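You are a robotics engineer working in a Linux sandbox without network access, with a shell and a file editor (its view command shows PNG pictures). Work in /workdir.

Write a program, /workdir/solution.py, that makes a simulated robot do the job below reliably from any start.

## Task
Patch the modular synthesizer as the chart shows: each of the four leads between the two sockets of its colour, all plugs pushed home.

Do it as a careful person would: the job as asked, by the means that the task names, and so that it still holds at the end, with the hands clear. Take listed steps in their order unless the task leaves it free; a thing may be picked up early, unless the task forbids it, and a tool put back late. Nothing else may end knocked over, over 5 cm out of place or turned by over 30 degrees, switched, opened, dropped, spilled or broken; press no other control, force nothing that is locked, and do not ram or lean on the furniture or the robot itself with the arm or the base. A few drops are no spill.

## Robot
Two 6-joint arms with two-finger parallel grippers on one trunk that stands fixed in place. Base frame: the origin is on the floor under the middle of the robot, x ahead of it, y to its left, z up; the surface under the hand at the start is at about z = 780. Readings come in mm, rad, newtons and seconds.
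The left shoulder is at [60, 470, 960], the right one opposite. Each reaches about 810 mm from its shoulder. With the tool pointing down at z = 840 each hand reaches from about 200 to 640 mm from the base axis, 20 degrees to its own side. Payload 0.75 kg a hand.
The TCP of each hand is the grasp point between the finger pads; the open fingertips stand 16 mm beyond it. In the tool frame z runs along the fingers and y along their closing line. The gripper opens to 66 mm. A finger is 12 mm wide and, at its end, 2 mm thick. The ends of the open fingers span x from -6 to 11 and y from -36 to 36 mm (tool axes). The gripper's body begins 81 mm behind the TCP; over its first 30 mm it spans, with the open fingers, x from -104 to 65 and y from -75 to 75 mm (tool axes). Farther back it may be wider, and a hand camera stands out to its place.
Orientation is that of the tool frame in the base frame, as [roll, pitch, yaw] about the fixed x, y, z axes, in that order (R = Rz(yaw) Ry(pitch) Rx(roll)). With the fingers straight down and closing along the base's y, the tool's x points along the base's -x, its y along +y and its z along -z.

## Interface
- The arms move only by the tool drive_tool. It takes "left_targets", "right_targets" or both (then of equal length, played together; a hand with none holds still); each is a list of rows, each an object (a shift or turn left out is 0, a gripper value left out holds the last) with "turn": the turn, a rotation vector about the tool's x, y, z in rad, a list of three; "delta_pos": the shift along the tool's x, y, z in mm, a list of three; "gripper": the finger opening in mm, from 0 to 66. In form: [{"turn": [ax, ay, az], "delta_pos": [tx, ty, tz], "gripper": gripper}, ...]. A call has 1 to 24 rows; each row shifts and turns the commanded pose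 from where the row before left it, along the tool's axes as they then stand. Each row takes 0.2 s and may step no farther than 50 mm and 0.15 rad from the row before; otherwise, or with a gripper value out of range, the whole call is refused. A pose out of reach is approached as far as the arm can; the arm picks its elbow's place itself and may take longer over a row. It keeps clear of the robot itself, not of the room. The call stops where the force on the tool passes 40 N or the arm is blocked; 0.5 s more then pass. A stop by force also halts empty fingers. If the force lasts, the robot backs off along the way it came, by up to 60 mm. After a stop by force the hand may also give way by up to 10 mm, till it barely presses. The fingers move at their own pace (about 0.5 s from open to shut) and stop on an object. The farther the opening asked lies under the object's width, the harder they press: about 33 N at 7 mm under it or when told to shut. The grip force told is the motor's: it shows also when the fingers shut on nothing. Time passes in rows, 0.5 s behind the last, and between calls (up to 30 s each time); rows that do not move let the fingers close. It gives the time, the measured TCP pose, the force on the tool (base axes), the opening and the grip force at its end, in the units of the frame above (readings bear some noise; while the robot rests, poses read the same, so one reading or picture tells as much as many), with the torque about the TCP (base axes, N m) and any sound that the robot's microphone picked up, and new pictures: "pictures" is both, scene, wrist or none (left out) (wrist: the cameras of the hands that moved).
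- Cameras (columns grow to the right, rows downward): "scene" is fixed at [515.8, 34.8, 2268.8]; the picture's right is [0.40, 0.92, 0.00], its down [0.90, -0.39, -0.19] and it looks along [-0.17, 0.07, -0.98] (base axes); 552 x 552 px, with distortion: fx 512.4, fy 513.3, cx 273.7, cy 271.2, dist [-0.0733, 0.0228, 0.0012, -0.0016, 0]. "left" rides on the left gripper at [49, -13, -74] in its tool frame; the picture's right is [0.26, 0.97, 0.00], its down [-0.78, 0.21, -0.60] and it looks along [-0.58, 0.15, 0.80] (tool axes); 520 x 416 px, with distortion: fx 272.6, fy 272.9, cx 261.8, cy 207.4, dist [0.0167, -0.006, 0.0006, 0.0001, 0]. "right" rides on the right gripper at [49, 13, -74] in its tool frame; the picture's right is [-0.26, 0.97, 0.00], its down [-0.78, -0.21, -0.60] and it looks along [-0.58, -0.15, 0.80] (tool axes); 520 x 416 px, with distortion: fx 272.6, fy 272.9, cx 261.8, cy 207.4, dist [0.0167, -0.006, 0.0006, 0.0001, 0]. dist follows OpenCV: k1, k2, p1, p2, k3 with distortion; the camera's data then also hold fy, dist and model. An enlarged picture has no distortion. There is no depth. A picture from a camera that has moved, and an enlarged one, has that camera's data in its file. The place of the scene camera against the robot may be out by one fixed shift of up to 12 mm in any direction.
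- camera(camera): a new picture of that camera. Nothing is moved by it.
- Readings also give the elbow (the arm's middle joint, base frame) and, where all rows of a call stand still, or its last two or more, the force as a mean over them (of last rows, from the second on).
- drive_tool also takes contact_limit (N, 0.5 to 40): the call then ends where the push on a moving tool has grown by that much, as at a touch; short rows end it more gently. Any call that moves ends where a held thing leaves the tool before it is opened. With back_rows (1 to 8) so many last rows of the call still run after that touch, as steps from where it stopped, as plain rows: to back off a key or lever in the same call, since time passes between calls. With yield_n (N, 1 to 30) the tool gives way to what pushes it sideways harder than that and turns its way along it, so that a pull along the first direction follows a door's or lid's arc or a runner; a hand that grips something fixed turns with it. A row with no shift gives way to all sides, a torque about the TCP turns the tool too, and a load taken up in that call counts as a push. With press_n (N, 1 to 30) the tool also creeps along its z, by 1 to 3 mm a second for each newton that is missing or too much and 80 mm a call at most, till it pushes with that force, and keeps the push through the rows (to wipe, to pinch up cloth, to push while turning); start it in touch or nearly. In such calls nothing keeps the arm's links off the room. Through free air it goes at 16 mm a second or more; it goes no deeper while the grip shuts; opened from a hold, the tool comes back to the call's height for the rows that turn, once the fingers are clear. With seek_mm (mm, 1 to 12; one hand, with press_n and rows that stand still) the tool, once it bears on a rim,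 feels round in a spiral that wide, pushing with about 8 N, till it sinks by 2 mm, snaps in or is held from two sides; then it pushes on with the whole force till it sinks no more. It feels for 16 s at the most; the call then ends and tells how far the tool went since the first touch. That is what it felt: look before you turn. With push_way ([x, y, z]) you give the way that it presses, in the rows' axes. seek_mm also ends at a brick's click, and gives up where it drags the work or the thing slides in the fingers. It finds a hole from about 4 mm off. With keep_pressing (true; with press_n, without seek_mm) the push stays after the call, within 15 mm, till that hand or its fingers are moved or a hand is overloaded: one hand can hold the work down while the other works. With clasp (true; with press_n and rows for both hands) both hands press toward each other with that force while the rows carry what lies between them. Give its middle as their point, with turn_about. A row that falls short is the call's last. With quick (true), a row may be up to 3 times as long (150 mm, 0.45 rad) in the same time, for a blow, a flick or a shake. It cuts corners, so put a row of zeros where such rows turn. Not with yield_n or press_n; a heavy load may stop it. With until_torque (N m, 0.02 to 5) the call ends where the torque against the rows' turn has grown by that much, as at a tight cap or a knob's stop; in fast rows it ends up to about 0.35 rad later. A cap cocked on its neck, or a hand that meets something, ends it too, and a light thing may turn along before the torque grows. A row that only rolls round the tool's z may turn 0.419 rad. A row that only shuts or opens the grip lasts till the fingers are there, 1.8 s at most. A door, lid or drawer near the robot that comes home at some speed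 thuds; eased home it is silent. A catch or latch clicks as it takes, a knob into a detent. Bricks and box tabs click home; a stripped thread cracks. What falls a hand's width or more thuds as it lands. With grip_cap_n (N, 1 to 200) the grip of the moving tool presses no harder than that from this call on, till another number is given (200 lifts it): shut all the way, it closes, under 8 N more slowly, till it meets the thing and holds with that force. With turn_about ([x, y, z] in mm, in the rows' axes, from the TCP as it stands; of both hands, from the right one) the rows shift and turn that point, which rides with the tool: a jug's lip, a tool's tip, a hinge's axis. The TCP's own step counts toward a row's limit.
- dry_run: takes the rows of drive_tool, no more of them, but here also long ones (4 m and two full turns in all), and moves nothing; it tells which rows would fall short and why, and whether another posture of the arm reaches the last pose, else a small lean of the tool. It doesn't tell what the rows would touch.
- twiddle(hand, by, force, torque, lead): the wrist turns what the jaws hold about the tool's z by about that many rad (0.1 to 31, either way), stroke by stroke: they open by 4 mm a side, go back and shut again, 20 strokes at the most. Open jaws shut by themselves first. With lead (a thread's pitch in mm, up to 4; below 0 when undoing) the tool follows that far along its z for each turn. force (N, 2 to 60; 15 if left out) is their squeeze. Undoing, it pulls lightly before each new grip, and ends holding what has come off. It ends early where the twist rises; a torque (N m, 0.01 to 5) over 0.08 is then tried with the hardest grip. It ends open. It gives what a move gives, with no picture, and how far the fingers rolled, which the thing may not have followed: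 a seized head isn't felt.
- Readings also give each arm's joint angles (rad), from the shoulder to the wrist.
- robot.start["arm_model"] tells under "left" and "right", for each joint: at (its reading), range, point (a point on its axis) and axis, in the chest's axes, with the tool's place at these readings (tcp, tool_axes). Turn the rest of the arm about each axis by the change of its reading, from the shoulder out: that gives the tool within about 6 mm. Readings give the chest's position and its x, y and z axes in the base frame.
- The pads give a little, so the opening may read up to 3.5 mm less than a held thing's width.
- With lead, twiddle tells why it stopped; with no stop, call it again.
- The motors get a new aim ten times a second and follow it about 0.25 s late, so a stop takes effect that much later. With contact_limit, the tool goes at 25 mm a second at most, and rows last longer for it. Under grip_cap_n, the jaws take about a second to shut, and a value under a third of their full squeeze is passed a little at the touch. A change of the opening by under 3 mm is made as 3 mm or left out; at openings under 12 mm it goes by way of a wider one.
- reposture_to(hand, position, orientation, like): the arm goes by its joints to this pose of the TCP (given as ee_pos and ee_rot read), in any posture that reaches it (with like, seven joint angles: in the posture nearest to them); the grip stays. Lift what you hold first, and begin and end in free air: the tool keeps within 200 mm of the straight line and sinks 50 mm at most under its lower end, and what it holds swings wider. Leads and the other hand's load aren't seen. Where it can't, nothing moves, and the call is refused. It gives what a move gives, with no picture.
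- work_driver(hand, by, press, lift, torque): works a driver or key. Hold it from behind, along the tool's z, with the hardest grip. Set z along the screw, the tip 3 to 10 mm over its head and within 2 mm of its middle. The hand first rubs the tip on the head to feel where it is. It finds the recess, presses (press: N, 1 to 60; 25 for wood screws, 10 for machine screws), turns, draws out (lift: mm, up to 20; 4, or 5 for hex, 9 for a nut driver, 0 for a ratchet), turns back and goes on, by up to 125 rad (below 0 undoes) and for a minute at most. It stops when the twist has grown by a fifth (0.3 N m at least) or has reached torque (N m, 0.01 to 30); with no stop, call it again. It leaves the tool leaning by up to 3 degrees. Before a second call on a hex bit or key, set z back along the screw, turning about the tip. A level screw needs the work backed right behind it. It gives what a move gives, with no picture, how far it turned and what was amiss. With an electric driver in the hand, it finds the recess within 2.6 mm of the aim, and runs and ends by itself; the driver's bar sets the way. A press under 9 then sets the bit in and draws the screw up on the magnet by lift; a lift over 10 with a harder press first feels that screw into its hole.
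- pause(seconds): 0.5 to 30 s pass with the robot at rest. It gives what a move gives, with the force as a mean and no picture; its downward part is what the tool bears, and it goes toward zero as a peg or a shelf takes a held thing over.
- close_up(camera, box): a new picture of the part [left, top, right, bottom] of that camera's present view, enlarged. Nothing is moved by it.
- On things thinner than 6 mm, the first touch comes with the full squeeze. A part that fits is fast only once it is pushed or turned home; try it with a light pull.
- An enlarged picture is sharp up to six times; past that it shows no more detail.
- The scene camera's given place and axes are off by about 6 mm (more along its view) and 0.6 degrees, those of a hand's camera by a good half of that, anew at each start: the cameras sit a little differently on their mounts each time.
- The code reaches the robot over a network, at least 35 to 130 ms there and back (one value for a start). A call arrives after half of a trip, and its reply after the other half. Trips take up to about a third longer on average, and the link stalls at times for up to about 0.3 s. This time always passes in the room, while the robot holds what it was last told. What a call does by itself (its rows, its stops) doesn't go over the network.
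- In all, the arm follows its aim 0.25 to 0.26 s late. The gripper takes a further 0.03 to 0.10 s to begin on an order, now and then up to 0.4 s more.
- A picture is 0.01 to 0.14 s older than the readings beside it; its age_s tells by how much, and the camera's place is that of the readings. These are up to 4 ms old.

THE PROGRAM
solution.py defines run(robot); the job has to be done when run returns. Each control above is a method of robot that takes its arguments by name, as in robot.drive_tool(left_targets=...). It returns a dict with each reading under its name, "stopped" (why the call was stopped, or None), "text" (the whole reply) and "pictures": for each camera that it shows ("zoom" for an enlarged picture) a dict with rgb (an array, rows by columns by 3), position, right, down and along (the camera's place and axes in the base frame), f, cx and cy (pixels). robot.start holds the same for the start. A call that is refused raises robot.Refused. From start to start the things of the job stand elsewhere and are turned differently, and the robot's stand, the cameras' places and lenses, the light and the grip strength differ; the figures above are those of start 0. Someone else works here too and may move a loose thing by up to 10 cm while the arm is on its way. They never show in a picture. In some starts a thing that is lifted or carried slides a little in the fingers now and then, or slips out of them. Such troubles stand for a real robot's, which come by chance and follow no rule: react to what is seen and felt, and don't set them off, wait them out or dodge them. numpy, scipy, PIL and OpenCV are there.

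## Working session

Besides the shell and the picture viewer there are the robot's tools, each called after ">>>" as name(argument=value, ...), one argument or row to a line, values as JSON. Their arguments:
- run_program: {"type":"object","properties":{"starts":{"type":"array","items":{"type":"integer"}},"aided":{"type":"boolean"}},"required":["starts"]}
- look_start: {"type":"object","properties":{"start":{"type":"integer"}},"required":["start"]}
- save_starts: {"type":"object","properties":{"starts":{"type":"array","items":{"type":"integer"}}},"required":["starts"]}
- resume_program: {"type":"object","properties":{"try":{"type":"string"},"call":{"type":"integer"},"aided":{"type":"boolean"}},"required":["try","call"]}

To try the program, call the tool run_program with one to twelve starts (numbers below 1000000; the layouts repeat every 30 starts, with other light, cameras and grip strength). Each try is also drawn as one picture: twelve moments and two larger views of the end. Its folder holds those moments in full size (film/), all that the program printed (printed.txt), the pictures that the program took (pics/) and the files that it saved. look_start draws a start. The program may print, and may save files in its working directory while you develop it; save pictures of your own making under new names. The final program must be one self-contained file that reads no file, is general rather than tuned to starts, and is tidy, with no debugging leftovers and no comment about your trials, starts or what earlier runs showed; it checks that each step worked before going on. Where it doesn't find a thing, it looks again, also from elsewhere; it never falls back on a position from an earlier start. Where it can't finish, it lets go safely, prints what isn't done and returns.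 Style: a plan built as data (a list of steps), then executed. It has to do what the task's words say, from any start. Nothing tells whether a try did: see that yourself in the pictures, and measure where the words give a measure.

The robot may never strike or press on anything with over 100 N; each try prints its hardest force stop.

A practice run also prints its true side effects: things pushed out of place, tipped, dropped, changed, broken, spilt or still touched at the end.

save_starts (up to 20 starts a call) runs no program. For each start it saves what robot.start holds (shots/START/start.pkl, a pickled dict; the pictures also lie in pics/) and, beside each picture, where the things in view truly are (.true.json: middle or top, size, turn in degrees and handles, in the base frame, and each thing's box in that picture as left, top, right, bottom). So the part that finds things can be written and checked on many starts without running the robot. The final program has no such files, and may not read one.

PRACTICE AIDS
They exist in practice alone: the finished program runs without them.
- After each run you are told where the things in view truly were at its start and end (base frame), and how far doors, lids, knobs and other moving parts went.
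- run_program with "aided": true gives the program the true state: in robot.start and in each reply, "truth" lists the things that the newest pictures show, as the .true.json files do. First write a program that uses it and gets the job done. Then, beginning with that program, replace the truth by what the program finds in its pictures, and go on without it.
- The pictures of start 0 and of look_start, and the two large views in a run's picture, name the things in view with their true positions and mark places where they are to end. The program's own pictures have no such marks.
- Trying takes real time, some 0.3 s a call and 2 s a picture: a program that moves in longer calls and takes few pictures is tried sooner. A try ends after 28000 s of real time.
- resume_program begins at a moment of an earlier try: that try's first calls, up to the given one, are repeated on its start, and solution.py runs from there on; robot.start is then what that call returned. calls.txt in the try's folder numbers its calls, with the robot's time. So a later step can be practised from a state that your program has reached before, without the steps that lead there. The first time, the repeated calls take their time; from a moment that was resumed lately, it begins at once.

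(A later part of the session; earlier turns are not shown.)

```bash
cd /workdir; cat src/a_geom.py src/b_panel.py
```

```text
import copy
import functools
import itertools
from collections import namedtuple

import cv2
import numpy as np
from scipy.optimize import least_squares
from scipy.spatial import cKDTree
from scipy.spatial.transform import Rotation

# All lengths are in mm. Poses are 4 x 4 matrices.
UP = np.array([0.0, 0.0, 1.0])


# ---------------------------------------------------------------- geometry

def unit(v):
    v = np.asarray(v, float)
    return v / np.linalg.norm(v, axis=-1, keepdims=True)


def pose(rotation=None, position=(0, 0, 0)):
    T = np.eye(4)
    if rotation is not None:
        T[:3, :3] = rotation
    T[:3, 3] = position
    return T


def spin(vector):
    return cv2.Rodrigues(np.asarray(vector, float))[0]


def spin_of(rotation):
    return Rotation.from_matrix(rotation).as_rotvec()


def inverse(T):
    return pose(T[:3, :3].T, -T[:3, :3].T @ T[:3, 3])


def place(T, points):
    return np.asarray(points, float) @ T[:3, :3].T + T[:3, 3]


def shifted(T, by):
    return pose(T[:3, :3], T[:3, 3] + by)


def nudged(T, step):
    """T moved by a shift (step[:3]) and a turn about its own origin (step[3:]), in world axes."""
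    return pose(spin(step[3:]) @ T[:3, :3], T[:3, 3] + step[:3])


def gap(A, B):
    """The step that takes pose A to pose B."""
    return np.r_[B[:3, 3] - A[:3, 3], spin_of(B[:3, :3] @ A[:3, :3].T)]


def axes(z, x):
    z = unit(z)
    x = unit(np.asarray(x, float) - z * np.dot(x, z))
    return np.stack([x, np.cross(z, x), z], 1)


def heading(angle):
    return np.array([np.cos(angle), np.sin(angle), 0.0])


def slope(azimuth, dip):
    return heading(azimuth) * np.cos(dip) - UP * np.sin(dip)


def bearing(way):
    return np.arctan2(way[1], way[0])


def angle_between(a, b):
    return float(np.arccos(np.clip(np.dot(unit(a), unit(b)), -1, 1)))


class View:
    """A picture, its lens and the pose of its camera."""

    def __init__(self, picture):
        self.rgb = np.ascontiguousarray(picture["rgb"])
        self.focal = np.array([picture["f"], picture.get("fy", picture["f"])], float)
        self.centre = np.array([picture["cx"], picture["cy"]], float)
        self.dist = np.array(picture.get("dist", np.zeros(5)), float)
        self.size = np.array(self.rgb.shape[1::-1])
        self.pose = pose(axes(picture["along"], picture["right"]), picture["position"])
        # How far things may seem shifted in this view, and how far a fit found them to be.
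        self.doubt, self.offset = 1.5, np.zeros(3)
        # The tools' poses and openings at the time, where fingers may hide something.
        self.fingers = []

    def project(self, points, camera=None):
        q = place(inverse(self.pose if camera is None else camera), points)
        depth = np.maximum(q[..., 2], 1.0)
        x, y = np.clip(q[..., 0] / depth, -3, 3), np.clip(q[..., 1] / depth, -3, 3)
        k1, k2, p1, p2, _ = self.dist
        r2 = np.minimum(x * x + y * y, 2.0)
        s = 1 + r2 * (k1 + k2 * r2)
        flat = np.stack([x * s + 2 * p1 * x * y + p2 * (r2 + 2 * x * x),
                         y * s + 2 * p2 * x * y + p1 * (r2 + 2 * y * y)], -1)
        return np.where(q[..., 2:] > 1.0, flat * self.focal + self.centre, -1e4)

    def ray(self, pixels):
        matrix = np.array([[self.focal[0], 0, self.centre[0]], [0, self.focal[1], self.centre[1]], [0, 0, 1]])
        flat = cv2.undistortPoints(np.asarray(pixels, float).reshape(-1, 1, 2), matrix, self.dist).reshape(np.shape(pixels))
        return unit(np.insert(flat, 2, 1, axis=-1)) @ self.pose[:3, :3].T

    def holds(self, pixels, margin=0):
        return np.all((pixels >= margin) & (pixels <= self.size - 1 - margin), -1)

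    def sample(self, image, pixels):
        pixels = np.asarray(pixels, np.float32)
        return cv2.remap(image, pixels[..., 0], pixels[..., 1], cv2.INTER_LINEAR, borderMode=cv2.BORDER_REPLICATE)

    def flatten(self, image, frame, us, vs):
        """The image as it lies on the xy plane of a frame, and which part of that is in view."""
        u, v = np.meshgrid(us, vs)
        pixels = self.project(place(frame, np.stack([u, v, 0 * u], -1)))
        return self.sample(image, pixels), self.holds(pixels)

    def search(self, image, face, step, frames, reach):
        """Where a flat face, drawn with pixels of a given size, fits best on the planes of the frames: (score, pose)."""
        us, best = np.arange(-reach, reach, step), (-1, None)
        for frame in frames:
            flat, _ = self.flatten(image, frame, us, us)
            _, score, _, (i, j) = cv2.minMaxLoc(cv2.matchTemplate(flat, face, cv2.TM_CCOEFF_NORMED))
            if score > best[0]:
                middle = np.array([us[i], us[j]]) + step * (np.array(face.shape[::-1]) - 1) / 2
                best = (score, frame @ pose(position=(*middle, 0)))
        return best

    def grey(self):
        return cv2.cvtColor(self.rgb, cv2.COLOR_RGB2GRAY).astype(np.float32)


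class Chain:
    """The kinematics of one arm, from the model that the robot gives."""

    def __init__(self, model, chest):
        self.moving = [j for j, (low, high) in enumerate(model["range"]) if high > low]
        self.axes = unit(np.array(model["axis"])[self.moving] @ chest[:3, :3].T)
        self.points = place(chest, np.array(model["point"])[self.moving])
        self.rest = np.array(model["at"])[self.moving]
        self.limits = np.array(model["range"])[self.moving]
        x, _, z = model["tool_axes"]
        self.tool = chest @ pose(axes(z, x), model["tcp"])
        self.shoulder = self.points[1]
        self.wrist = (self.tool[:3, 3] - self.points[4]) @ self.tool[:3, 2]

    def slack(self, q):
        """How far the joints are from the nearest end of their ranges."""
        return np.minimum(q - self.limits[:, 0], self.limits[:, 1] - q).min()

    def forward(self, q):
        """The tool's pose, the Jacobian and a point on each joint's axis."""
        R, t = np.eye(3), np.zeros(3)
        ways, points = np.empty((6, 3)), np.empty((6, 3))
        for j in range(6):
            ways[j], points[j] = R @ self.axes[j], R @ self.points[j] + t
            R = R @ spin(self.axes[j] * (q[j] - self.rest[j]))
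            t = points[j] - R @ self.points[j]
        T = pose(R, t) @ self.tool
        return T, np.vstack([np.cross(ways, T[:3, 3] - points).T, ways.T]), points

    def solve(self, target, q):
        """The joint angles nearest to q that reach the target, or None."""
        q = np.array(q, float)
        weight = np.array([1, 1, 1, 200, 200, 200.0])
        for _ in range(40):
            T, J, _ = self.forward(q)
            miss = gap(T, target) * weight
            if np.abs(miss).max() < 0.02:
                return q
            J = J * weight[:, None]
            step = np.linalg.solve(J.T @ J + 4 * np.eye(6), J.T @ miss)
            q = np.clip(q + step * min(1, 0.4 / np.abs(step).max()), *self.limits.T)
        return None


# ---------------------------------------------------------------- the synthesizer's panel
# Panel axes: x along the row of modules, y toward the knobs, z up; origin in the middle of its face.

DESK = 780.0
MODULE = 59.0
CASE = np.array([162.0, 67.0])
PANEL_HEIGHT = 50.0
SOCKETS = {
    "wobble sine": (-132, -12), "wobble square": (-104, -40),
    "oscillator pitch": (-73, -12), "oscillator out": (-45, -40),
    "filter in": (-14, -12), "filter sweep": (-14, -42), "filter out": (15, -27),
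    "envelope gate": (45, -12), "envelope out": (73, -40),
    "output in": (104, -12), "output level": (132, -40),
}
KNOBS = [(MODULE * m, 40.0) for m in range(-2, 3)]
SCREWS = [(MODULE * m + u, v) for m in range(-2, 3) for u in (-23, 23) for v in (-58.5, 58.5)]


def facing_robot(height):
    """Level frames over the middle of the desk, for all the ways in which a thing may face the robot."""
    return [pose(spin(UP * angle), (430, 0, height)) for angle in np.radians(np.arange(-150, -29, 3))]


class Panel:
    """Where the panel is, what it looks like, and where a camera that sees it must be."""

    SCALE = 3
    PATCH = 16
    US = np.arange(-180, 180.1, 1 / SCALE)
    VS = np.arange(-95, 95.1, 1 / SCALE)

    def __init__(self):
        self.pose = None
        u, v = np.meshgrid(self.US, self.VS)
        self.face = np.full(u.shape, 70, np.float32)
        self.face[(abs(abs(u) - MODULE) < 29) & (abs(v) < 62)] = 210
        for centres, radius, shade in ((SCREWS, 2.1, 155), (SOCKETS.values(), 4.3, 190),
                                       (SOCKETS.values(), 2.2, 25), (KNOBS, 9.5, 40), (KNOBS[::2], 7.0, 220)):
            for a, b in centres:
                self.face[np.hypot(u - a, v - b) < radius] = shade
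        self.face = cv2.GaussianBlur(self.face, (0, 0), 1.0)
        self.marks = np.array(SCREWS + list(SOCKETS.values()), float)

    def socket(self, name):
        return place(self.pose, [*SOCKETS[name], 0.5])

    def search(self, view):
        """The best fit of the striped face over the desk in a wide picture: (score, pose)."""
        face = cv2.resize(self.face, None, fx=1 / (3 * self.SCALE), fy=1 / (3 * self.SCALE),
                          interpolation=cv2.INTER_AREA)[11:-11, 11:-11]
        return view.search(view.grey(), face, 3, facing_robot(DESK + PANEL_HEIGHT), 600)

    def matches(self, view, grey, reach):
        """Marks of the face, and the places on the panel's plane at which the view shows them."""
        flat, inside = view.flatten(grey, self.pose, self.US, self.VS)
        h, r = self.PATCH, int(reach * self.SCALE)
        found = []
        for mark in self.marks:
            i, j = np.round((mark - (self.US[0], self.VS[0])) * self.SCALE).astype(int)
            if not inside[j - r:j + r + 1, i - r:i + r + 1].any():
                continue
            score = cv2.matchTemplate(flat[j - h - r:j + h + r + 1, i - h - r:i + h + r + 1],
                                      self.face[j - h:j + h + 1, i - h:i + h + 1], cv2.TM_CCOEFF_NORMED)
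            _, top, _, (a, b) = cv2.minMaxLoc(score)
            ci, cj = i + a - r, j + b - r
            if top < 0.6 or not (0 < a < 2 * r and 0 < b < 2 * r) or not inside[cj - h:cj + h + 1, ci - h:ci + h + 1].all():
                continue
            s = score[b - 1:b + 2, a - 1:a + 2].astype(float)
            twist = (s[0, 0] + s[2, 2] - s[0, 2] - s[2, 0]) / 4
            curve = np.array([[s[1, 0] + s[1, 2] - 2 * s[1, 1], twist], [twist, s[0, 1] + s[2, 1] - 2 * s[1, 1]]])
            if np.linalg.eigvalsh(curve).max() > -0.002:
                continue
            fine = -np.linalg.solve(curve, [(s[1, 2] - s[1, 0]) / 2, (s[2, 1] - s[0, 1]) / 2])
            found.append((mark, mark + (np.array([a, b]) - r + np.clip(fine, -1, 1)) / self.SCALE))
        return np.array(found).reshape(-1, 2, 2)

    def locate(self, views, reach=20, doubt=(15, 15, 15, 0.08, 0.08, 0.08)):
        """Corrects the pose of the camera that took these views; returns the number of marks that agree, or 0."""
        guess = views[0].pose
        greys = [view.grey() for view in views]
        step, count = np.zeros(6), 0
        for reach in (reach, min(reach, 5), 2):
            pairs = [self.matches(view, grey, reach) for view, grey in zip(views, greys)]
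            owner = np.concatenate([np.full(len(p), k) for k, p in enumerate(pairs)])
            pairs = np.concatenate(pairs)
            count = 0
            if len(pairs) < 8:
                break
            _, keep = cv2.findHomography(pairs[:, 0], pairs[:, 1], cv2.RANSAC, 0.4 + 0.05 * reach)
            if keep is None or keep.sum() < 8:
                break
            keep = keep.ravel() > 0
            points = place(self.pose, np.pad(pairs[keep], ((0, 0), (0, 0), (0, 1))))
            groups = [(view, points[owner[keep] == k, 0], view.project(points[owner[keep] == k, 1]))
                      for k, view in enumerate(views)]

            def misses(x):
                camera = nudged(guess, x)
                return np.concatenate([(v.project(marks, camera) - seen).ravel() / 0.3 for v, marks, seen in groups]
                                      + [x / doubt])

            fit = least_squares(misses, step, loss="soft_l1", x_scale=doubt)
            step = fit.x
            count = int((np.linalg.norm(fit.fun[:-6].reshape(-1, 2), axis=1) < 3).sum())
            for view in views:
                view.pose = nudged(guess, step)
        if count < 8:
            for view in views:
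                view.pose = guess
            return 0
        return count

    def learn(self, views):
        """Takes the face, lettering included, from located views, and picks marks on it."""
        total, weight = np.zeros_like(self.face), np.zeros_like(self.face)
        for view in views:
            flat, inside = view.flatten(view.grey(), self.pose, self.US, self.VS)
            share = cv2.distanceTransform(inside.astype(np.uint8), cv2.DIST_L2, 3).clip(0, 60)
            total += flat * share
            weight += share
        self.face = np.where(weight > 0, total / np.maximum(weight, 1e-6), self.face).astype(np.float32)
        u, v = np.meshgrid(self.US, self.VS)
        allowed = (abs(u) < 142) & (v > -56) & (v < 18) & (weight > 0)
        for a, b in self.marks:
            allowed &= np.hypot(u - a, v - b) > 7
        corners = cv2.goodFeaturesToTrack(self.face, 120, 0.08, 5 * self.SCALE, mask=allowed.astype(np.uint8),
                                          blockSize=5 * self.SCALE)
        self.marks = np.vstack([self.marks, corners.reshape(-1, 2) / self.SCALE + (self.US[0], self.VS[0])])
```

```bash
cd /workdir; cat src/c_hand.py
```

```text
# ---------------------------------------------------------------- the robot's cameras and arms

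FINGER_END = 16.0


class Trouble(Exception):
    """A step did not work out."""


class Camera:
    """Takes whole or enlarged pictures."""

    def __init__(self, robot, name):
        self.robot, self.name = robot, name
        self.lens = View(robot.start["pictures"][name])
        self.pose = self.lens.pose

    def take(self, target=None, width=0):
        """The whole picture, or the part that is so wide at the target."""
        if target is not None:
            size = self.lens.size
            pixels = self.lens.focal[0] * width / np.linalg.norm(target - self.pose[:3, 3])
            half = size * np.clip(pixels / size[0], 1 / 6, 1) / 2
            middle = np.clip(self.lens.project(target, self.pose), half, size - half)
            box = [int(edge) for edge in (*(middle - half), *(middle + half))]
            return View(self.robot.close_up(camera=self.name, box=box)["pictures"]["zoom"])
        return View(self.robot.camera(camera=self.name)["pictures"][self.name])

    def look(self, target=None, width=0):
        view = self.take(target, width)
        view.pose = self.pose
        return view


def finger_size(back):
    """Where a finger's two edges are and how thick it is, so far behind its end."""
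    return np.maximum(-4.5 - 0.36 * back, -29), np.minimum(10 + 0.3 * back, 31), np.minimum(2 + 0.3 * back, 26)


def hidden(view, points):
    """Which points the fingers hide in a view."""
    lines = points[:, None] + unit(view.pose[:3, 3] - points)[:, None] * np.arange(0, 80.0)[:, None]
    covered = np.zeros(len(points), bool)
    for tool, opening in view.fingers:
        x, y, z = np.moveaxis(place(inverse(tool), lines), -1, 0)
        low, high, thick = finger_size(FINGER_END - z)
        out = abs(y) - opening / 2
        covered |= ((z < FINGER_END + 1) & (x > low - 1) & (x < high + 1) & (out > 0) & (out < thick + 1)).any(1)
    return covered


@functools.lru_cache(None)
def hand_shape(opening):
    """Points on the fingers, the gripper, its cameras and the wrist, in the tool's axes."""
    points = []
    for back in (0, 7, 15, 25, 36, 48, 61, 75):
        low, high, thick = finger_size(back)
        points += [(x, y * (opening / 2 + out), FINGER_END - back)
                   for x in (low, (low + high) / 2, high) for y in (-1, 1) for out in (0, thick)]
    points += itertools.product((-35, 25), range(-75, 76, 15), (-72, -110))
    points += itertools.product((-60, -82, -104), (-25, 0, 25), (-90, -110, -132))
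    points += [(x, y, z) for x, z in ((40, -66), (56, -74), (66, -88), (50, -112)) for y in (-28, -10, 10, 28)]
    points += [(42 * np.cos(k), 42 * np.sin(k), z) for k in np.arange(8) * np.pi / 4 for z in range(-135, -240, -25)]
    return np.array(points, float)


class Hand:
    """One arm. Its joints read a little wrong, so its model is fitted to what its camera sees of the panel."""

    # Unknowns: six joint offsets, the arm's place against the panel, the camera's place on the hand.
    DOUBT = np.array([0.01, 0.01, 0.01, 0.04, 0.04, 0.08, 15, 15, 4, 0.003, 0.003, 0.02, 4, 4, 4, 0.005, 0.005, 0.005])
    SIGHTING = np.array([0.4, 0.4, 0.4, 0.003, 0.003, 0.003])
    STIFFNESS = np.array([100, 190, 190, 60, 115, 40]) * 1e3
    # How far a joint's aim has to lead it before it moves (rad).
    STICKING = np.array([6, 10, 7, 2, 1.5, 2]) * 1e-3

    def __init__(self, robot, side):
        start = robot.start
        self.robot, self.side = robot, side
        self.sign = 1 if side == "left" else -1
        self.camera = Camera(robot, side)
        self.told = Chain(start["arm_model"][side], pose(np.array(start["chest axes"]).T, start["chest position"]))
        self.read(start)
        self.command, self.aims = self.reading, self.joints
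        self.given_mount = inverse(self.reading) @ self.camera.pose
        self.sag, self.sticking = np.zeros(6), self.STICKING
        self.sightings = []
        self.adjust(np.zeros(18))

    def read(self, reply):
        self.reading = pose(Rotation.from_euler("xyz", reply[self.side + "_ee_rot"]).as_matrix(), reply[self.side + "_ee_pos"])
        rounded = np.array(reply[self.side + "_joint angles"])[self.told.moving]
        exact = self.told.solve(self.reading, rounded)
        self.joints = rounded if exact is None else exact
        self.force = np.array(reply[self.side + "_force"])
        self.opening = reply[self.side + "_opening"]

    def adjust(self, unknowns):
        middle = pose(position=(430, 0, 830))
        shift = nudged(middle, unknowns[6:12]) @ inverse(middle)
        chain = copy.copy(self.told)
        chain.rest = chain.rest - unknowns[:6]
        chain.axes, chain.points = chain.axes @ shift[:3, :3].T, place(shift, chain.points)
        chain.tool = shift @ chain.tool
        self.unknowns, self.chain = unknowns, chain
        self.mount = self.given_mount @ nudged(np.eye(4), unknowns[12:])

    def learn(self, camera):
        """Refits the model to one more true pose of the camera."""
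        self.sightings = self.sightings[:5] + self.sightings[5:][-6:] + [(self.joints, camera)]

        def misses(unknowns):
            self.adjust(unknowns)
            return np.concatenate([gap(self.chain.forward(q)[0] @ self.mount, seen) / self.SIGHTING
                                   for q, seen in self.sightings] + [unknowns / self.DOUBT])

        self.adjust(least_squares(misses, self.unknowns, x_scale=self.DOUBT, loss="soft_l1", f_scale=2, max_nfev=10).x)

    @property
    def tool(self):
        return self.chain.forward(self.joints)[0]

    def look(self, target=None, width=0):
        self.camera.pose = self.tool @ self.mount
        view = self.camera.take(target, width)
        crept = self.told.solve(view.pose @ inverse(self.given_mount), self.joints)
        self.joints = self.joints if crept is None else crept
        view.pose = self.tool @ self.mount
        return view

    def body(self, q):
        """Points on the whole arm."""
        T, _, joints = self.chain.forward(q)
        links = [np.linspace(joints[a], joints[b], 8) for a, b in ((1, 2), (2, 4))]
        return np.vstack([place(T, hand_shape(40)[::2]), *links])

    # -- planning

    def posture(self, T):
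        """Joint angles for a pose of the tool, elbow up and wrist bent, or None."""
        wrist = place(T, (0, 0, -self.chain.wrist)) - self.chain.shoulder
        if not 200 < np.linalg.norm(wrist) < 595 or np.hypot(*wrist[:2]) < 130:
            return None
        for roll in (0, -2, 2):
            q = self.chain.solve(T, [-self.sign * np.arctan2(wrist[1], wrist[0]), 0.3, 1.5, 0, 1.3, roll])
            if q is not None and q[4] > 0.25 and abs(q[3]) < 2.3 and q[2] > 0.4:
                return q if self.chain.slack(q) > 0.1 else None
        return None

    def viewpoints(self, target, way, distance):
        """Postures in which the camera looks along a way at the target, past the fingers."""
        ray = self.mount[:3, :3] @ unit([0, -0.4, 1])
        upright = axes(way, self.chain.shoulder - target - 300 * UP) @ axes(ray, (1, 0, 0)).T
        for roll in (0, 0.7, -0.7, 1.4, -1.4):
            turned = spin(way * roll) @ upright
            q = self.posture(pose(turned, target - way * distance - turned @ self.mount[:3, 3]))
            if q is not None:
                yield q

    def route(self, start, end, point=(0, 0, 0), pace=40):
        """Joint angles that take a point of the tool along a straight line, easing off, while the wrist turns evenly."""
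        a, b = (place(self.chain.forward(q)[0], point) for q in (start, end))
        count = 2 + int(1.3 * max(np.linalg.norm(b - a) / pace, np.abs(end - start).max() / (0.003 * pace)))
        path = []
        for share in np.sin(np.linspace(0, np.pi / 2, count + 1)[1:]):
            even = start + share * (end - start)
            turned = self.chain.forward(even)[0][:3, :3]
            q = self.chain.solve(pose(turned, a + share * (b - a) - turned @ point), even)
            path.append(even if q is None or np.abs(q - even).max() > 0.6 else q)
        return path

    # -- moving

    def send(self, path, grip=None):
        """Plays joint aims as rows; returns the text of the replies."""
        rows, text = [], ""
        for aims in path:
            step = gap(self.command, self.told.forward(aims)[0])
            count = 1 + int(max(np.linalg.norm(step[:3]) / 45, np.linalg.norm(step[3:]) / 0.13))
            for between in np.linspace(self.aims, aims, count + 1)[1:]:
                T = self.told.forward(between)[0]
                row = inverse(self.command) @ T
                rows.append({"delta_pos": row[:3, 3].tolist(), "turn": spin_of(row[:3, :3]).tolist()})
                self.command = T
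            self.aims = aims
        if grip is not None:
            rows[0]["gripper"] = grip
        for first in range(0, len(rows), 24):
            reply = self.robot.drive_tool(**{self.side + "_targets": rows[first:first + 24]})
            self.read(reply)
            text += reply["text"]
            if reply["stopped"] or "out of reach" in reply["text"]:
                self.take_bearings()
                raise Trouble(reply["stopped"] or "a pose was out of reach")
        return text

    def take_bearings(self):
        """After a move that ended early: tells the arm to stay where it is, so that its command is known again."""
        self.command, self.aims = self.reading, self.joints
        try:
            self.read(self.robot.reposture_to(
                hand=self.side, position=self.reading[:3, 3].tolist(), like=np.insert(self.joints, 2, 0).tolist(),
                orientation=Rotation.from_matrix(self.reading[:3, :3]).as_euler("xyz").tolist()))
        except self.robot.Refused:
            pass

    def follow(self, path, grip=None):
        """Goes through joint angles, each joint's aim leading it by its friction."""
        steps = np.diff([self.joints, *path], axis=0)
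        way, aims = np.zeros(6), []
        for q, step in zip(path, steps):
            way = np.clip(way + step / 0.003, -1, 1)
            aims.append(q + self.sag + way * self.sticking)
        self.send(aims, grip)
        self.sag = self.sag + 0.7 * (path[-1] - self.joints)

    def go(self, end, point=(0, 0, 0), pace=40, grip=None):
        self.follow(self.route(self.joints, end, point, pace), grip)

    def feel(self):
        """Rocks the joints to and fro, to find how far an aim has to lead each of them either way."""
        rock = np.array([20, -26, 24, 8, 8, 8]) * 1e-3
        middle, lags = self.joints + self.sag, []
        for shares in ((0.6, 0.9, 1), (0.2, -0.5, -0.85, -1)):
            self.send([middle + rock * share for share in shares])
            lags.append(self.aims - self.joints)
        felt = np.sign(rock) * (lags[0] - lags[1]) / 2
        self.sag = np.mean(lags, axis=0)
        self.sticking = np.r_[(self.sticking + np.clip(felt / self.STICKING, 0.4, 2) * self.STICKING)[:3] / 2, self.STICKING[3:]]
        return felt

    def edge(self, T, point, push=0, gain=0.8):
        """A small step toward a pose, with the joints set to bear a downward push (N) at a point of the tool."""
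        wanted = self.chain.solve(T, self.joints)
        if wanted is None:
            raise Trouble("a pose is out of reach")
        now, J, _ = self.chain.forward(self.joints)
        sinking = -(J[2] + np.cross(J[3:].T, now[:3, :3] @ point)[:, 2])
        change = wanted - self.joints
        expected = self.joints + gain * change
        text = self.send([expected + self.sag + self.sticking * np.clip(change / 0.002, -1, 1) + push * sinking / self.STIFFNESS])
        if not push:
            self.sag = self.sag + 0.3 * np.clip(expected - self.joints, -0.006, 0.006)
        return text

    def rest(self, grip=None):
        """Takes the push off the joints and, if told, works the fingers."""
        self.send([self.joints + self.sag] * (2 if grip is None else 5), grip)
```

```bash
cd /workdir; cat src/d_plug.py src/e_room.py
```

```text
# ---------------------------------------------------------------- plugs
# Places on a plug are counted back from the tip of its pin.

COLOURS = ("red", "yellow", "green", "blue")
PIN, MIDDLE, LENGTH = 14.0, 27.0, 51.0
RADIUS, PIN_RADIUS = 5.5, 1.75


def radius_at(places):
    return np.interp(places, (38, 42, LENGTH), (RADIUS, 4.0, 2.8))


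def hues(rgb):
    """Red over green and green over blue, as logarithms: shade changes them little."""
    logs = np.log(cv2.GaussianBlur(rgb.astype(np.float32), (0, 0), 0.8) + 8)
    return logs[..., 0] - logs[..., 1], logs[..., 1] - logs[..., 2]


def tint(view, colour):
    """How far each pixel has a lead's colour (up to 1) or lacks it (down to -1)."""
    a, b = hues(view.rgb)
    tests = {"red": (a - 0.75 * b - 0.3, 5 * b + 0.25),
             "yellow": (b - 1.5 * a - 0.36, 3 * a + 0.1),
             "green": (-a - 0.05, 1.5 * b + 0.2 * a - 0.25),
             "blue": (-b - 0.2, 0.05 - a)}
    return np.clip(np.minimum(*tests[colour]) / 0.25, -1, 1)


def thickness(view, colour, near):
    """How deep each pixel lies inside the colour, or outside it (below 0), in mm at the distance of a point."""
    scale = view.focal[0] / place(inverse(view.pose), near)[2]
    kernel = np.ones((1 + 2 * int(0.8 * scale),) * 2, np.uint8)
    strength = np.ptp(cv2.GaussianBlur(view.rgb, (0, 0), 0.8), axis=2) * (tint(view, colour) > 0)
    # Colour bleeds into a grey ground, so the edge is where it has fallen to half.
    mask = (strength > 0.5 * cv2.dilate(strength, np.ones((5, 5), np.uint8))).astype(np.uint8)
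    mask = cv2.morphologyEx(mask, cv2.MORPH_CLOSE, kernel)
    return (cv2.distanceTransform(mask, cv2.DIST_L2, 5) - cv2.distanceTransform(1 - mask, cv2.DIST_L2, 5)) / scale, scale


def blobs(view, colour, near):
    """Pixels in the middle of patches of a colour that are as thick and as long as a plug."""
    depth, scale = thickness(view, colour, near)
    count, labels, stats, _ = cv2.connectedComponentsWithStats((depth > 3.2).astype(np.uint8))
    found = []
    for k in range(1, count):
        rows, columns = np.nonzero(labels == k)
        weight = depth[rows, columns] - 3.2
        if 0.6 < weight.max() < 5.5 and stats[k, 2:4].max() < 75 * scale:
            found.append(np.average([columns, rows], axis=1, weights=weight ** 2))
    return found


def outline(middles, ways, eye, spacing):
    """Points on the outlines of plugs as an eye sees them, the outward ways there, their places and their worth."""
    middles, ways = middles[..., None, :], ways[..., None, :]
    sight = unit(middles - eye)
    side = unit(np.cross(ways, sight) + 1e-9)
    facing = np.sum(ways * sight, -1, keepdims=True)
    slant = np.sqrt(1.000001 - facing ** 2)
    ahead = np.cross(ways, side) * np.where(facing > 0, 1, -1)
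    along, rim = np.arange(PIN + 2, LENGTH - 1, spacing), np.arange(0.45, 1.3, spacing / 12)
    rear = rim[rim > 0.7]
    places = np.tile(np.r_[along, np.full(len(rim), PIN), np.full(len(rear), 38)], 2)[:, None]
    turn = np.r_[np.full(len(along), np.pi / 2), rim, np.pi - rear]
    turn = np.r_[turn, -turn][:, None]
    points = middles + ways * (MIDDLE - places) + radius_at(places) * (np.cos(turn) * ahead + np.sin(turn) * side)
    outward = unit(np.cos(turn) * np.cross(sight, side) + np.sin(turn) * np.maximum(abs(facing), 1e-3) * side)
    worth = np.where(places > 38, np.clip(((places - 36) * slant - 2.5) / 2, 0, 1), 1.0)
    worth = np.where(np.cos(turn) < -0.1, np.clip((0.45 - slant) / 0.1, 0, 1), worth)
    return points, outward, places[:, 0], worth[..., 0]


class Plug:
    """A plug's middle, and the way that its pin points."""

    def __init__(self, middle, way):
        self.middle, self.way = np.array(middle, float), unit(way)

    def at(self, places):
        return self.middle + np.multiply.outer(MIDDLE - np.asarray(places, float), self.way)

    def moved(self, T):
        return Plug(place(T, self.middle), T[:3, :3] @ self.way)

    @staticmethod
    def likeliest(views, colour, middles, ways, handicap=0):
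        """Of many plugs, the one whose outline best matches the views."""
        score = np.zeros(len(ways)) - handicap
        for view in views:
            image = tint(view, colour)
            points, outward, _, worth = outline(middles, ways, view.pose[:3, 3], 3)
            step = view.sample(image, view.project(points - 2.2 * outward)) - view.sample(image, view.project(points + 2.5 * outward))
            score += (step * worth).sum(1) / worth.sum(1)
        return Plug(middles[np.argmax(score)], ways[np.argmax(score)])

    @staticmethod
    def guess(views, colour, middles):
        """The plug that best matches the views, with its middle near one of the given points."""
        fat = sum(view.sample(thickness(view, colour, middles[0])[0], view.project(middles)[None])[0].clip(-8, 5)
                  for view in views)
        k = np.arange(500)
        rise, round_ = 1 - (2 * k + 1) / 500, k * 2.39996
        ways = np.stack([np.sqrt(1 - rise ** 2) * np.cos(round_), np.sqrt(1 - rise ** 2) * np.sin(round_), rise], 1)
        middles = np.concatenate([middles[np.argmax(fat)] + shift * ways for shift in (-5, -2.5, 0, 2.5, 5)])
        return Plug.likeliest(views, colour, middles, np.tile(ways, (5, 1)))

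    def search(self, views, colour, pivot, shifts, turns):
        """The best match among plugs that are shifted, and turned about a place, by shares of the given vectors."""
        plug, random = self, np.random.default_rng(0)
        for scale in (1, 0.3):
            shares = random.normal(0, scale, (8000, len(shifts) + len(turns)))
            ways = Rotation.from_rotvec(shares[:, len(shifts):] @ np.array(turns)).apply(plug.way)
            middles = plug.at(pivot) + shares[:, :len(shifts)] @ np.array(shifts) + (pivot - MIDDLE) * ways
            plug = Plug.likeliest(views, colour, middles, ways, 0.03 * (shares ** 2).sum(1))
        return plug

    def edges(self, view, image, reach):
        """The outline's outward ways and places, how far outside it the colour's edge is, its worth, and how sure the edge is."""
        points, outward, places, worth = outline(self.middle + view.offset, self.way, view.pose[:3, 3], 1.25)
        steps = np.arange(-reach - 1, reach + 1.05, 0.1)
        pixels = view.project(points[:, None] + steps[:, None] * outward[:, None])
        sums = np.cumsum(view.sample(image, pixels), 1)
        drop = (2 * sums[:, 10:-10] - sums[:, :-20] - sums[:, 20:]) / 10
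        best = drop.argmax(1)
        worth = worth * view.holds(pixels).all(1) * ~hidden(view, points + 0.5 * outward)
        sure = np.clip(drop.max(1) / 0.7, 0, 1) ** 2 * (best > 0) * (best < drop.shape[1] - 1)
        return outward, places, steps[10 + best] + 0.05, worth, sure

    def pin_edges(self, view, reach):
        """The same for the bare pin, whose two edges are sought as a pair."""
        places = np.arange(2, PIN - 1)
        points, sight = self.at(places) + view.offset, unit(self.at(PIN) - view.pose[:3, 3])
        side = np.cross(self.way, sight)
        seen = ((PIN - places) * np.linalg.norm(side) > 1 + RADIUS * (self.way @ sight)) & ~hidden(view, points)
        side = unit(side)
        steps = np.arange(-reach - PIN_RADIUS - 0.4, reach + PIN_RADIUS + 0.45, 0.1)
        pixels = view.project(points[:, None] + steps[:, None] * side)
        seen &= view.holds(pixels).all(1)
        shades = np.log(view.sample(view.rgb, pixels) + 20.0)
        contrast = np.linalg.norm(shades[:, 8:] - shades[:, :-8], axis=2)[seen].sum(0) / max(seen.sum(), 4)
        width = round(20 * PIN_RADIUS)
        both = np.sqrt(contrast[width:] * contrast[:-width])
        best = both.argmax()
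        sure = np.clip(both[best] / 0.4, 0, 1) ** 2 * (0 < best < len(both) - 1)
        return np.tile(side, (len(places), 1)), places, np.full(len(places), 0.1 * best - reach), 1.0 * seen, np.full(len(places), sure)

    def fit(self, views, colour, doubt=(6, 0.4), ties=()):
        """The plug fitted to its outlines, and for each view the share of the outline that agrees.

        A tie (place, way, doubt) holds that place on the plug from moving along the way."""
        plug, images = self, [tint(view, colour) for view in views]
        # Unknowns: the plug's shift and turn; for each view, its offset and how much wider it shows the colour.
        prior = np.diag(1 / np.r_[[doubt[0]] * 3, [doubt[1]] * 3, np.concatenate([[view.doubt] * 3 + [0.3] for view in views])])
        prior = np.vstack([prior] + [np.r_[way, (way - self.way * (way @ self.way)) * (MIDDLE - where), np.zeros(4 * len(views))] / slack
                                     for where, way, slack in ties])
        prior, unknowns = prior.T @ prior, np.zeros(prior.shape[1])
        for view in views:
            view.offset = np.zeros(3)
        for reach in (4, 3, 2, 1.5, 1.2, 1.2):
            rows, misses, worths, weights = [], [], [], []
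            for k, (view, image) in enumerate(zip(views, images)):
                parts = [plug.edges(view, image, reach)] + ([plug.pin_edges(view, reach)] if reach <= 2 else [])
                outward, places, found, worth, sure = (np.concatenate(part) for part in zip(*parts))
                row = np.zeros((len(found), len(unknowns)))
                row[:, :3] = row[:, 6 + 4 * k:9 + 4 * k] = outward
                row[:, 3:6] = (outward - np.outer(outward @ plug.way, plug.way)) * (MIDDLE - places)[:, None]
                row[:, 9 + 4 * k] = places >= PIN
                rows.append(row)
                misses.append(found - row[:, 9 + 4 * k] * unknowns[9 + 4 * k])
                worths.append(worth * (places >= PIN))
                weights.append(worth * sure)
            A, b, weight = np.vstack(rows), np.concatenate(misses), np.concatenate(weights)
            step = np.zeros(len(unknowns))
            for width in np.geomspace(reach, 0.25 + reach / 6, 5):
                w = weight / (1 + ((A @ step - b) / width) ** 2) ** 2 / 0.6 ** 2
                step = np.linalg.solve(A.T @ (A * w[:, None]) + prior, A.T @ (w * b) - prior @ unknowns)
            unknowns = unknowns + step
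            plug = Plug(self.middle + unknowns[:3], self.way + unknowns[3:6])
            for k, view in enumerate(views):
                view.offset = unknowns[6 + 4 * k:9 + 4 * k]
        return plug, [float(np.sum(w * (abs(row @ step - miss) < 0.5) * (worth > 0)) / max(worth.sum(), 20))
                      for row, miss, worth, w in zip(rows, misses, worths, weights)]


# ---------------------------------------------------------------- the chart and the other things on the desk

class Chart:
    """The card that leans on the desk. It shows the panel's sockets, coloured where a lead goes."""

    HALF = np.array([160.0, 102.0])
    LEAN = pose(spin([np.radians(32), 0, 0]))
    HEIGHT = 55.0

    def __init__(self):
        self.pose = None

    @staticmethod
    def dot(socket):
        u, v = SOCKETS[socket]
        return np.array([1.03 * u - 0.5, 1.27 * v - 15, 0])

    def face(self, step, squeeze=1.0):
        u, v = np.meshgrid(np.arange(-170, 170.1, step), np.arange(-112, 112.1, step / squeeze))
        face = np.where((abs(u) < self.HALF[0]) & (abs(v) < self.HALF[1]), 5.3, 4.0)
        face[(abs(abs(abs(u) - 61) - 61) < 29.5) & (v > -95) & (v < 66)] = 5.0
        return cv2.GaussianBlur(face.astype(np.float32), (0, 0), 0.7)

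    def search(self, view, near=False):
        """Finds the card anywhere on the desk, or near where it was; returns how well it fits."""
        image = np.log(view.rgb[..., 2].astype(np.float32) + 30)
        if near:
            level = self.pose @ inverse(self.LEAN)
        else:
            _, level = view.search(image, self.face(4, self.LEAN[1, 1]), 4, facing_robot(DESK + self.HEIGHT), 1000)
        for step, turn in ((3, 0.05), (1.5, 0.012)):
            frames = [nudged(level, (0, 0, 0, 0, 0, turn * k)) @ self.LEAN for k in range(-3, 4)]
            score, found = view.search(image, self.face(step), step, frames, 210)
            eye, middle = view.pose[:3, 3], found[:3, 3]
            self.pose = pose(found[:3, :3], eye + (middle - eye) * (DESK + self.HEIGHT - eye[2]) / (middle[2] - eye[2]))
            level = self.pose @ inverse(self.LEAN)
        return score

    def read(self, view):
        """The two sockets of each colour, or None if the view does not show them."""
        patch = np.array([(u, v, 0) for u in range(-4, 5) for v in range(-4, 5)])
        pixels = view.project(place(self.pose, [self.dot(socket) + patch for socket in SOCKETS]))
        pairs = {}
        for colour in COLOURS:
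            share = (view.sample(tint(view, colour), pixels) > 0).mean(1)
            pairs[colour] = [socket for socket, part in zip(SOCKETS, share) if part > 0.55]
        return pairs if all(len(pair) == 2 for pair in pairs.values()) else None


def from_box(points, low, high):
    """How far points are outside a box (below 0: inside)."""
    out = np.maximum(np.asarray(low) - points, points - high)
    return np.linalg.norm(np.maximum(out, 0), axis=-1) + np.minimum(out.max(-1), 0)


def from_post(points, foot, radius, height):
    across = np.linalg.norm(points[..., :2] - foot[:2], axis=-1)
    return from_box(np.stack([across, points[..., 2] - foot[2]], -1), (-radius, -99), (radius, height))


class Room:
    """What a hand has to keep clear of."""

    STEP = 4.0
    XS, YS = np.arange(100, 900, STEP), np.arange(-900, 900, STEP)
    # Other gear on the desk is taken to be this high.
    GEAR_HEIGHT = 70.0
    ROBOT_BASE = (-300, -700, 0), (170, 700, 835)

    def __init__(self, panel, chart):
        self.panel, self.chart = panel, chart
        self.on_desk = self.from_gear = None
        # The sockets in which plugs stand, with their colours.
        self.filled = {}

    def survey(self, view):
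        """Maps all that covers the desk's wood, but for the synthesizer, the chart and the leads."""
        a, b = hues(view.rgb)
        glare = view.rgb[..., 0] > 240
        wood = ((a > 0.2) | glare) & (b - a > -0.06) & (b - 1.5 * a < 0.3)
        x, y = np.meshgrid(self.XS, self.YS)
        gear = np.ones(x.shape, bool)
        for height in (35, 0):
            points = np.stack([x, y, np.full(x.shape, DESK + height)], -1)
            bare = view.sample(wood.astype(np.float32), view.project(points)) > 0.5
            sight = unit(view.pose[:3, 3] - points)
            known = np.min([self.from_known(points + sight * length) for length in range(0, 121, 15)], axis=0) < 12
            gear &= ~bare & ~known
        kernel = cv2.getStructuringElement(cv2.MORPH_ELLIPSE, (5, 5))
        _, labels, stats, _ = cv2.connectedComponentsWithStats(bare.astype(np.uint8))
        desk = (labels == 1 + stats[1:, cv2.CC_STAT_AREA].argmax()).astype(np.uint8)
        desk = cv2.fillConvexPoly(desk, cv2.convexHull(cv2.findNonZero(cv2.erode(desk, kernel))), 1)
        self.on_desk = cv2.erode(np.maximum.accumulate(desk, axis=1), kernel, iterations=2)
        gear = cv2.morphologyEx(gear.astype(np.uint8) * self.on_desk, cv2.MORPH_OPEN, kernel)
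        gear = cv2.morphologyEx(gear, cv2.MORPH_CLOSE, kernel, iterations=3)
        self.from_gear = self.STEP * (cv2.distanceTransform(1 - gear, cv2.DIST_L2, 5) - cv2.distanceTransform(gear, cv2.DIST_L2, 5))

    def from_known(self, points):
        on_panel = place(inverse(self.panel.pose), points)
        on_chart = place(inverse(self.chart.pose), points)
        footprint = place(self.chart.LEAN, on_chart)
        half = self.chart.HALF * (1, self.chart.LEAN[1, 1])
        chart = np.maximum(on_chart[..., 2], from_box(footprint, (*-half, -99), (*half, self.chart.HEIGHT)))
        return np.minimum(from_box(on_panel, (*-CASE, -99), (*CASE, 0)), chart)

    def from_cords(self, points):
        """How far points are from the space in which the cords arch."""
        return from_box(place(inverse(self.panel.pose), points), (-240, -110, -99), (240, 90, 120))

    def lookup(self, grid, points):
        cells = np.round((points[..., :2] - (self.XS[0], self.YS[0])) / self.STEP).astype(int)
        return grid[cells[..., 1].clip(0, len(self.YS) - 1), cells[..., 0].clip(0, len(self.XS) - 1)]

    def clearance(self, points, but=None):
        """How far points are from all things, but for the plug in the socket named."""
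        across, above = self.lookup(self.from_gear, points), points[..., 2] - DESK - self.GEAR_HEIGHT
        gear = np.hypot(np.maximum(across, 0), np.maximum(above, 0)) + np.minimum(np.maximum(across, above), 0)
        posts = [from_post(points, foot, 10, 17) for foot in place(self.panel.pose, np.pad(KNOBS, ((0, 0), (0, 1))))]
        posts += [from_post(points, self.panel.socket(socket), RADIUS, LENGTH) for socket in self.filled if socket != but]
        return np.min([points[..., 2] - DESK, self.from_known(points), gear,
                       from_box(points, *self.ROBOT_BASE), *posts], axis=0)
```

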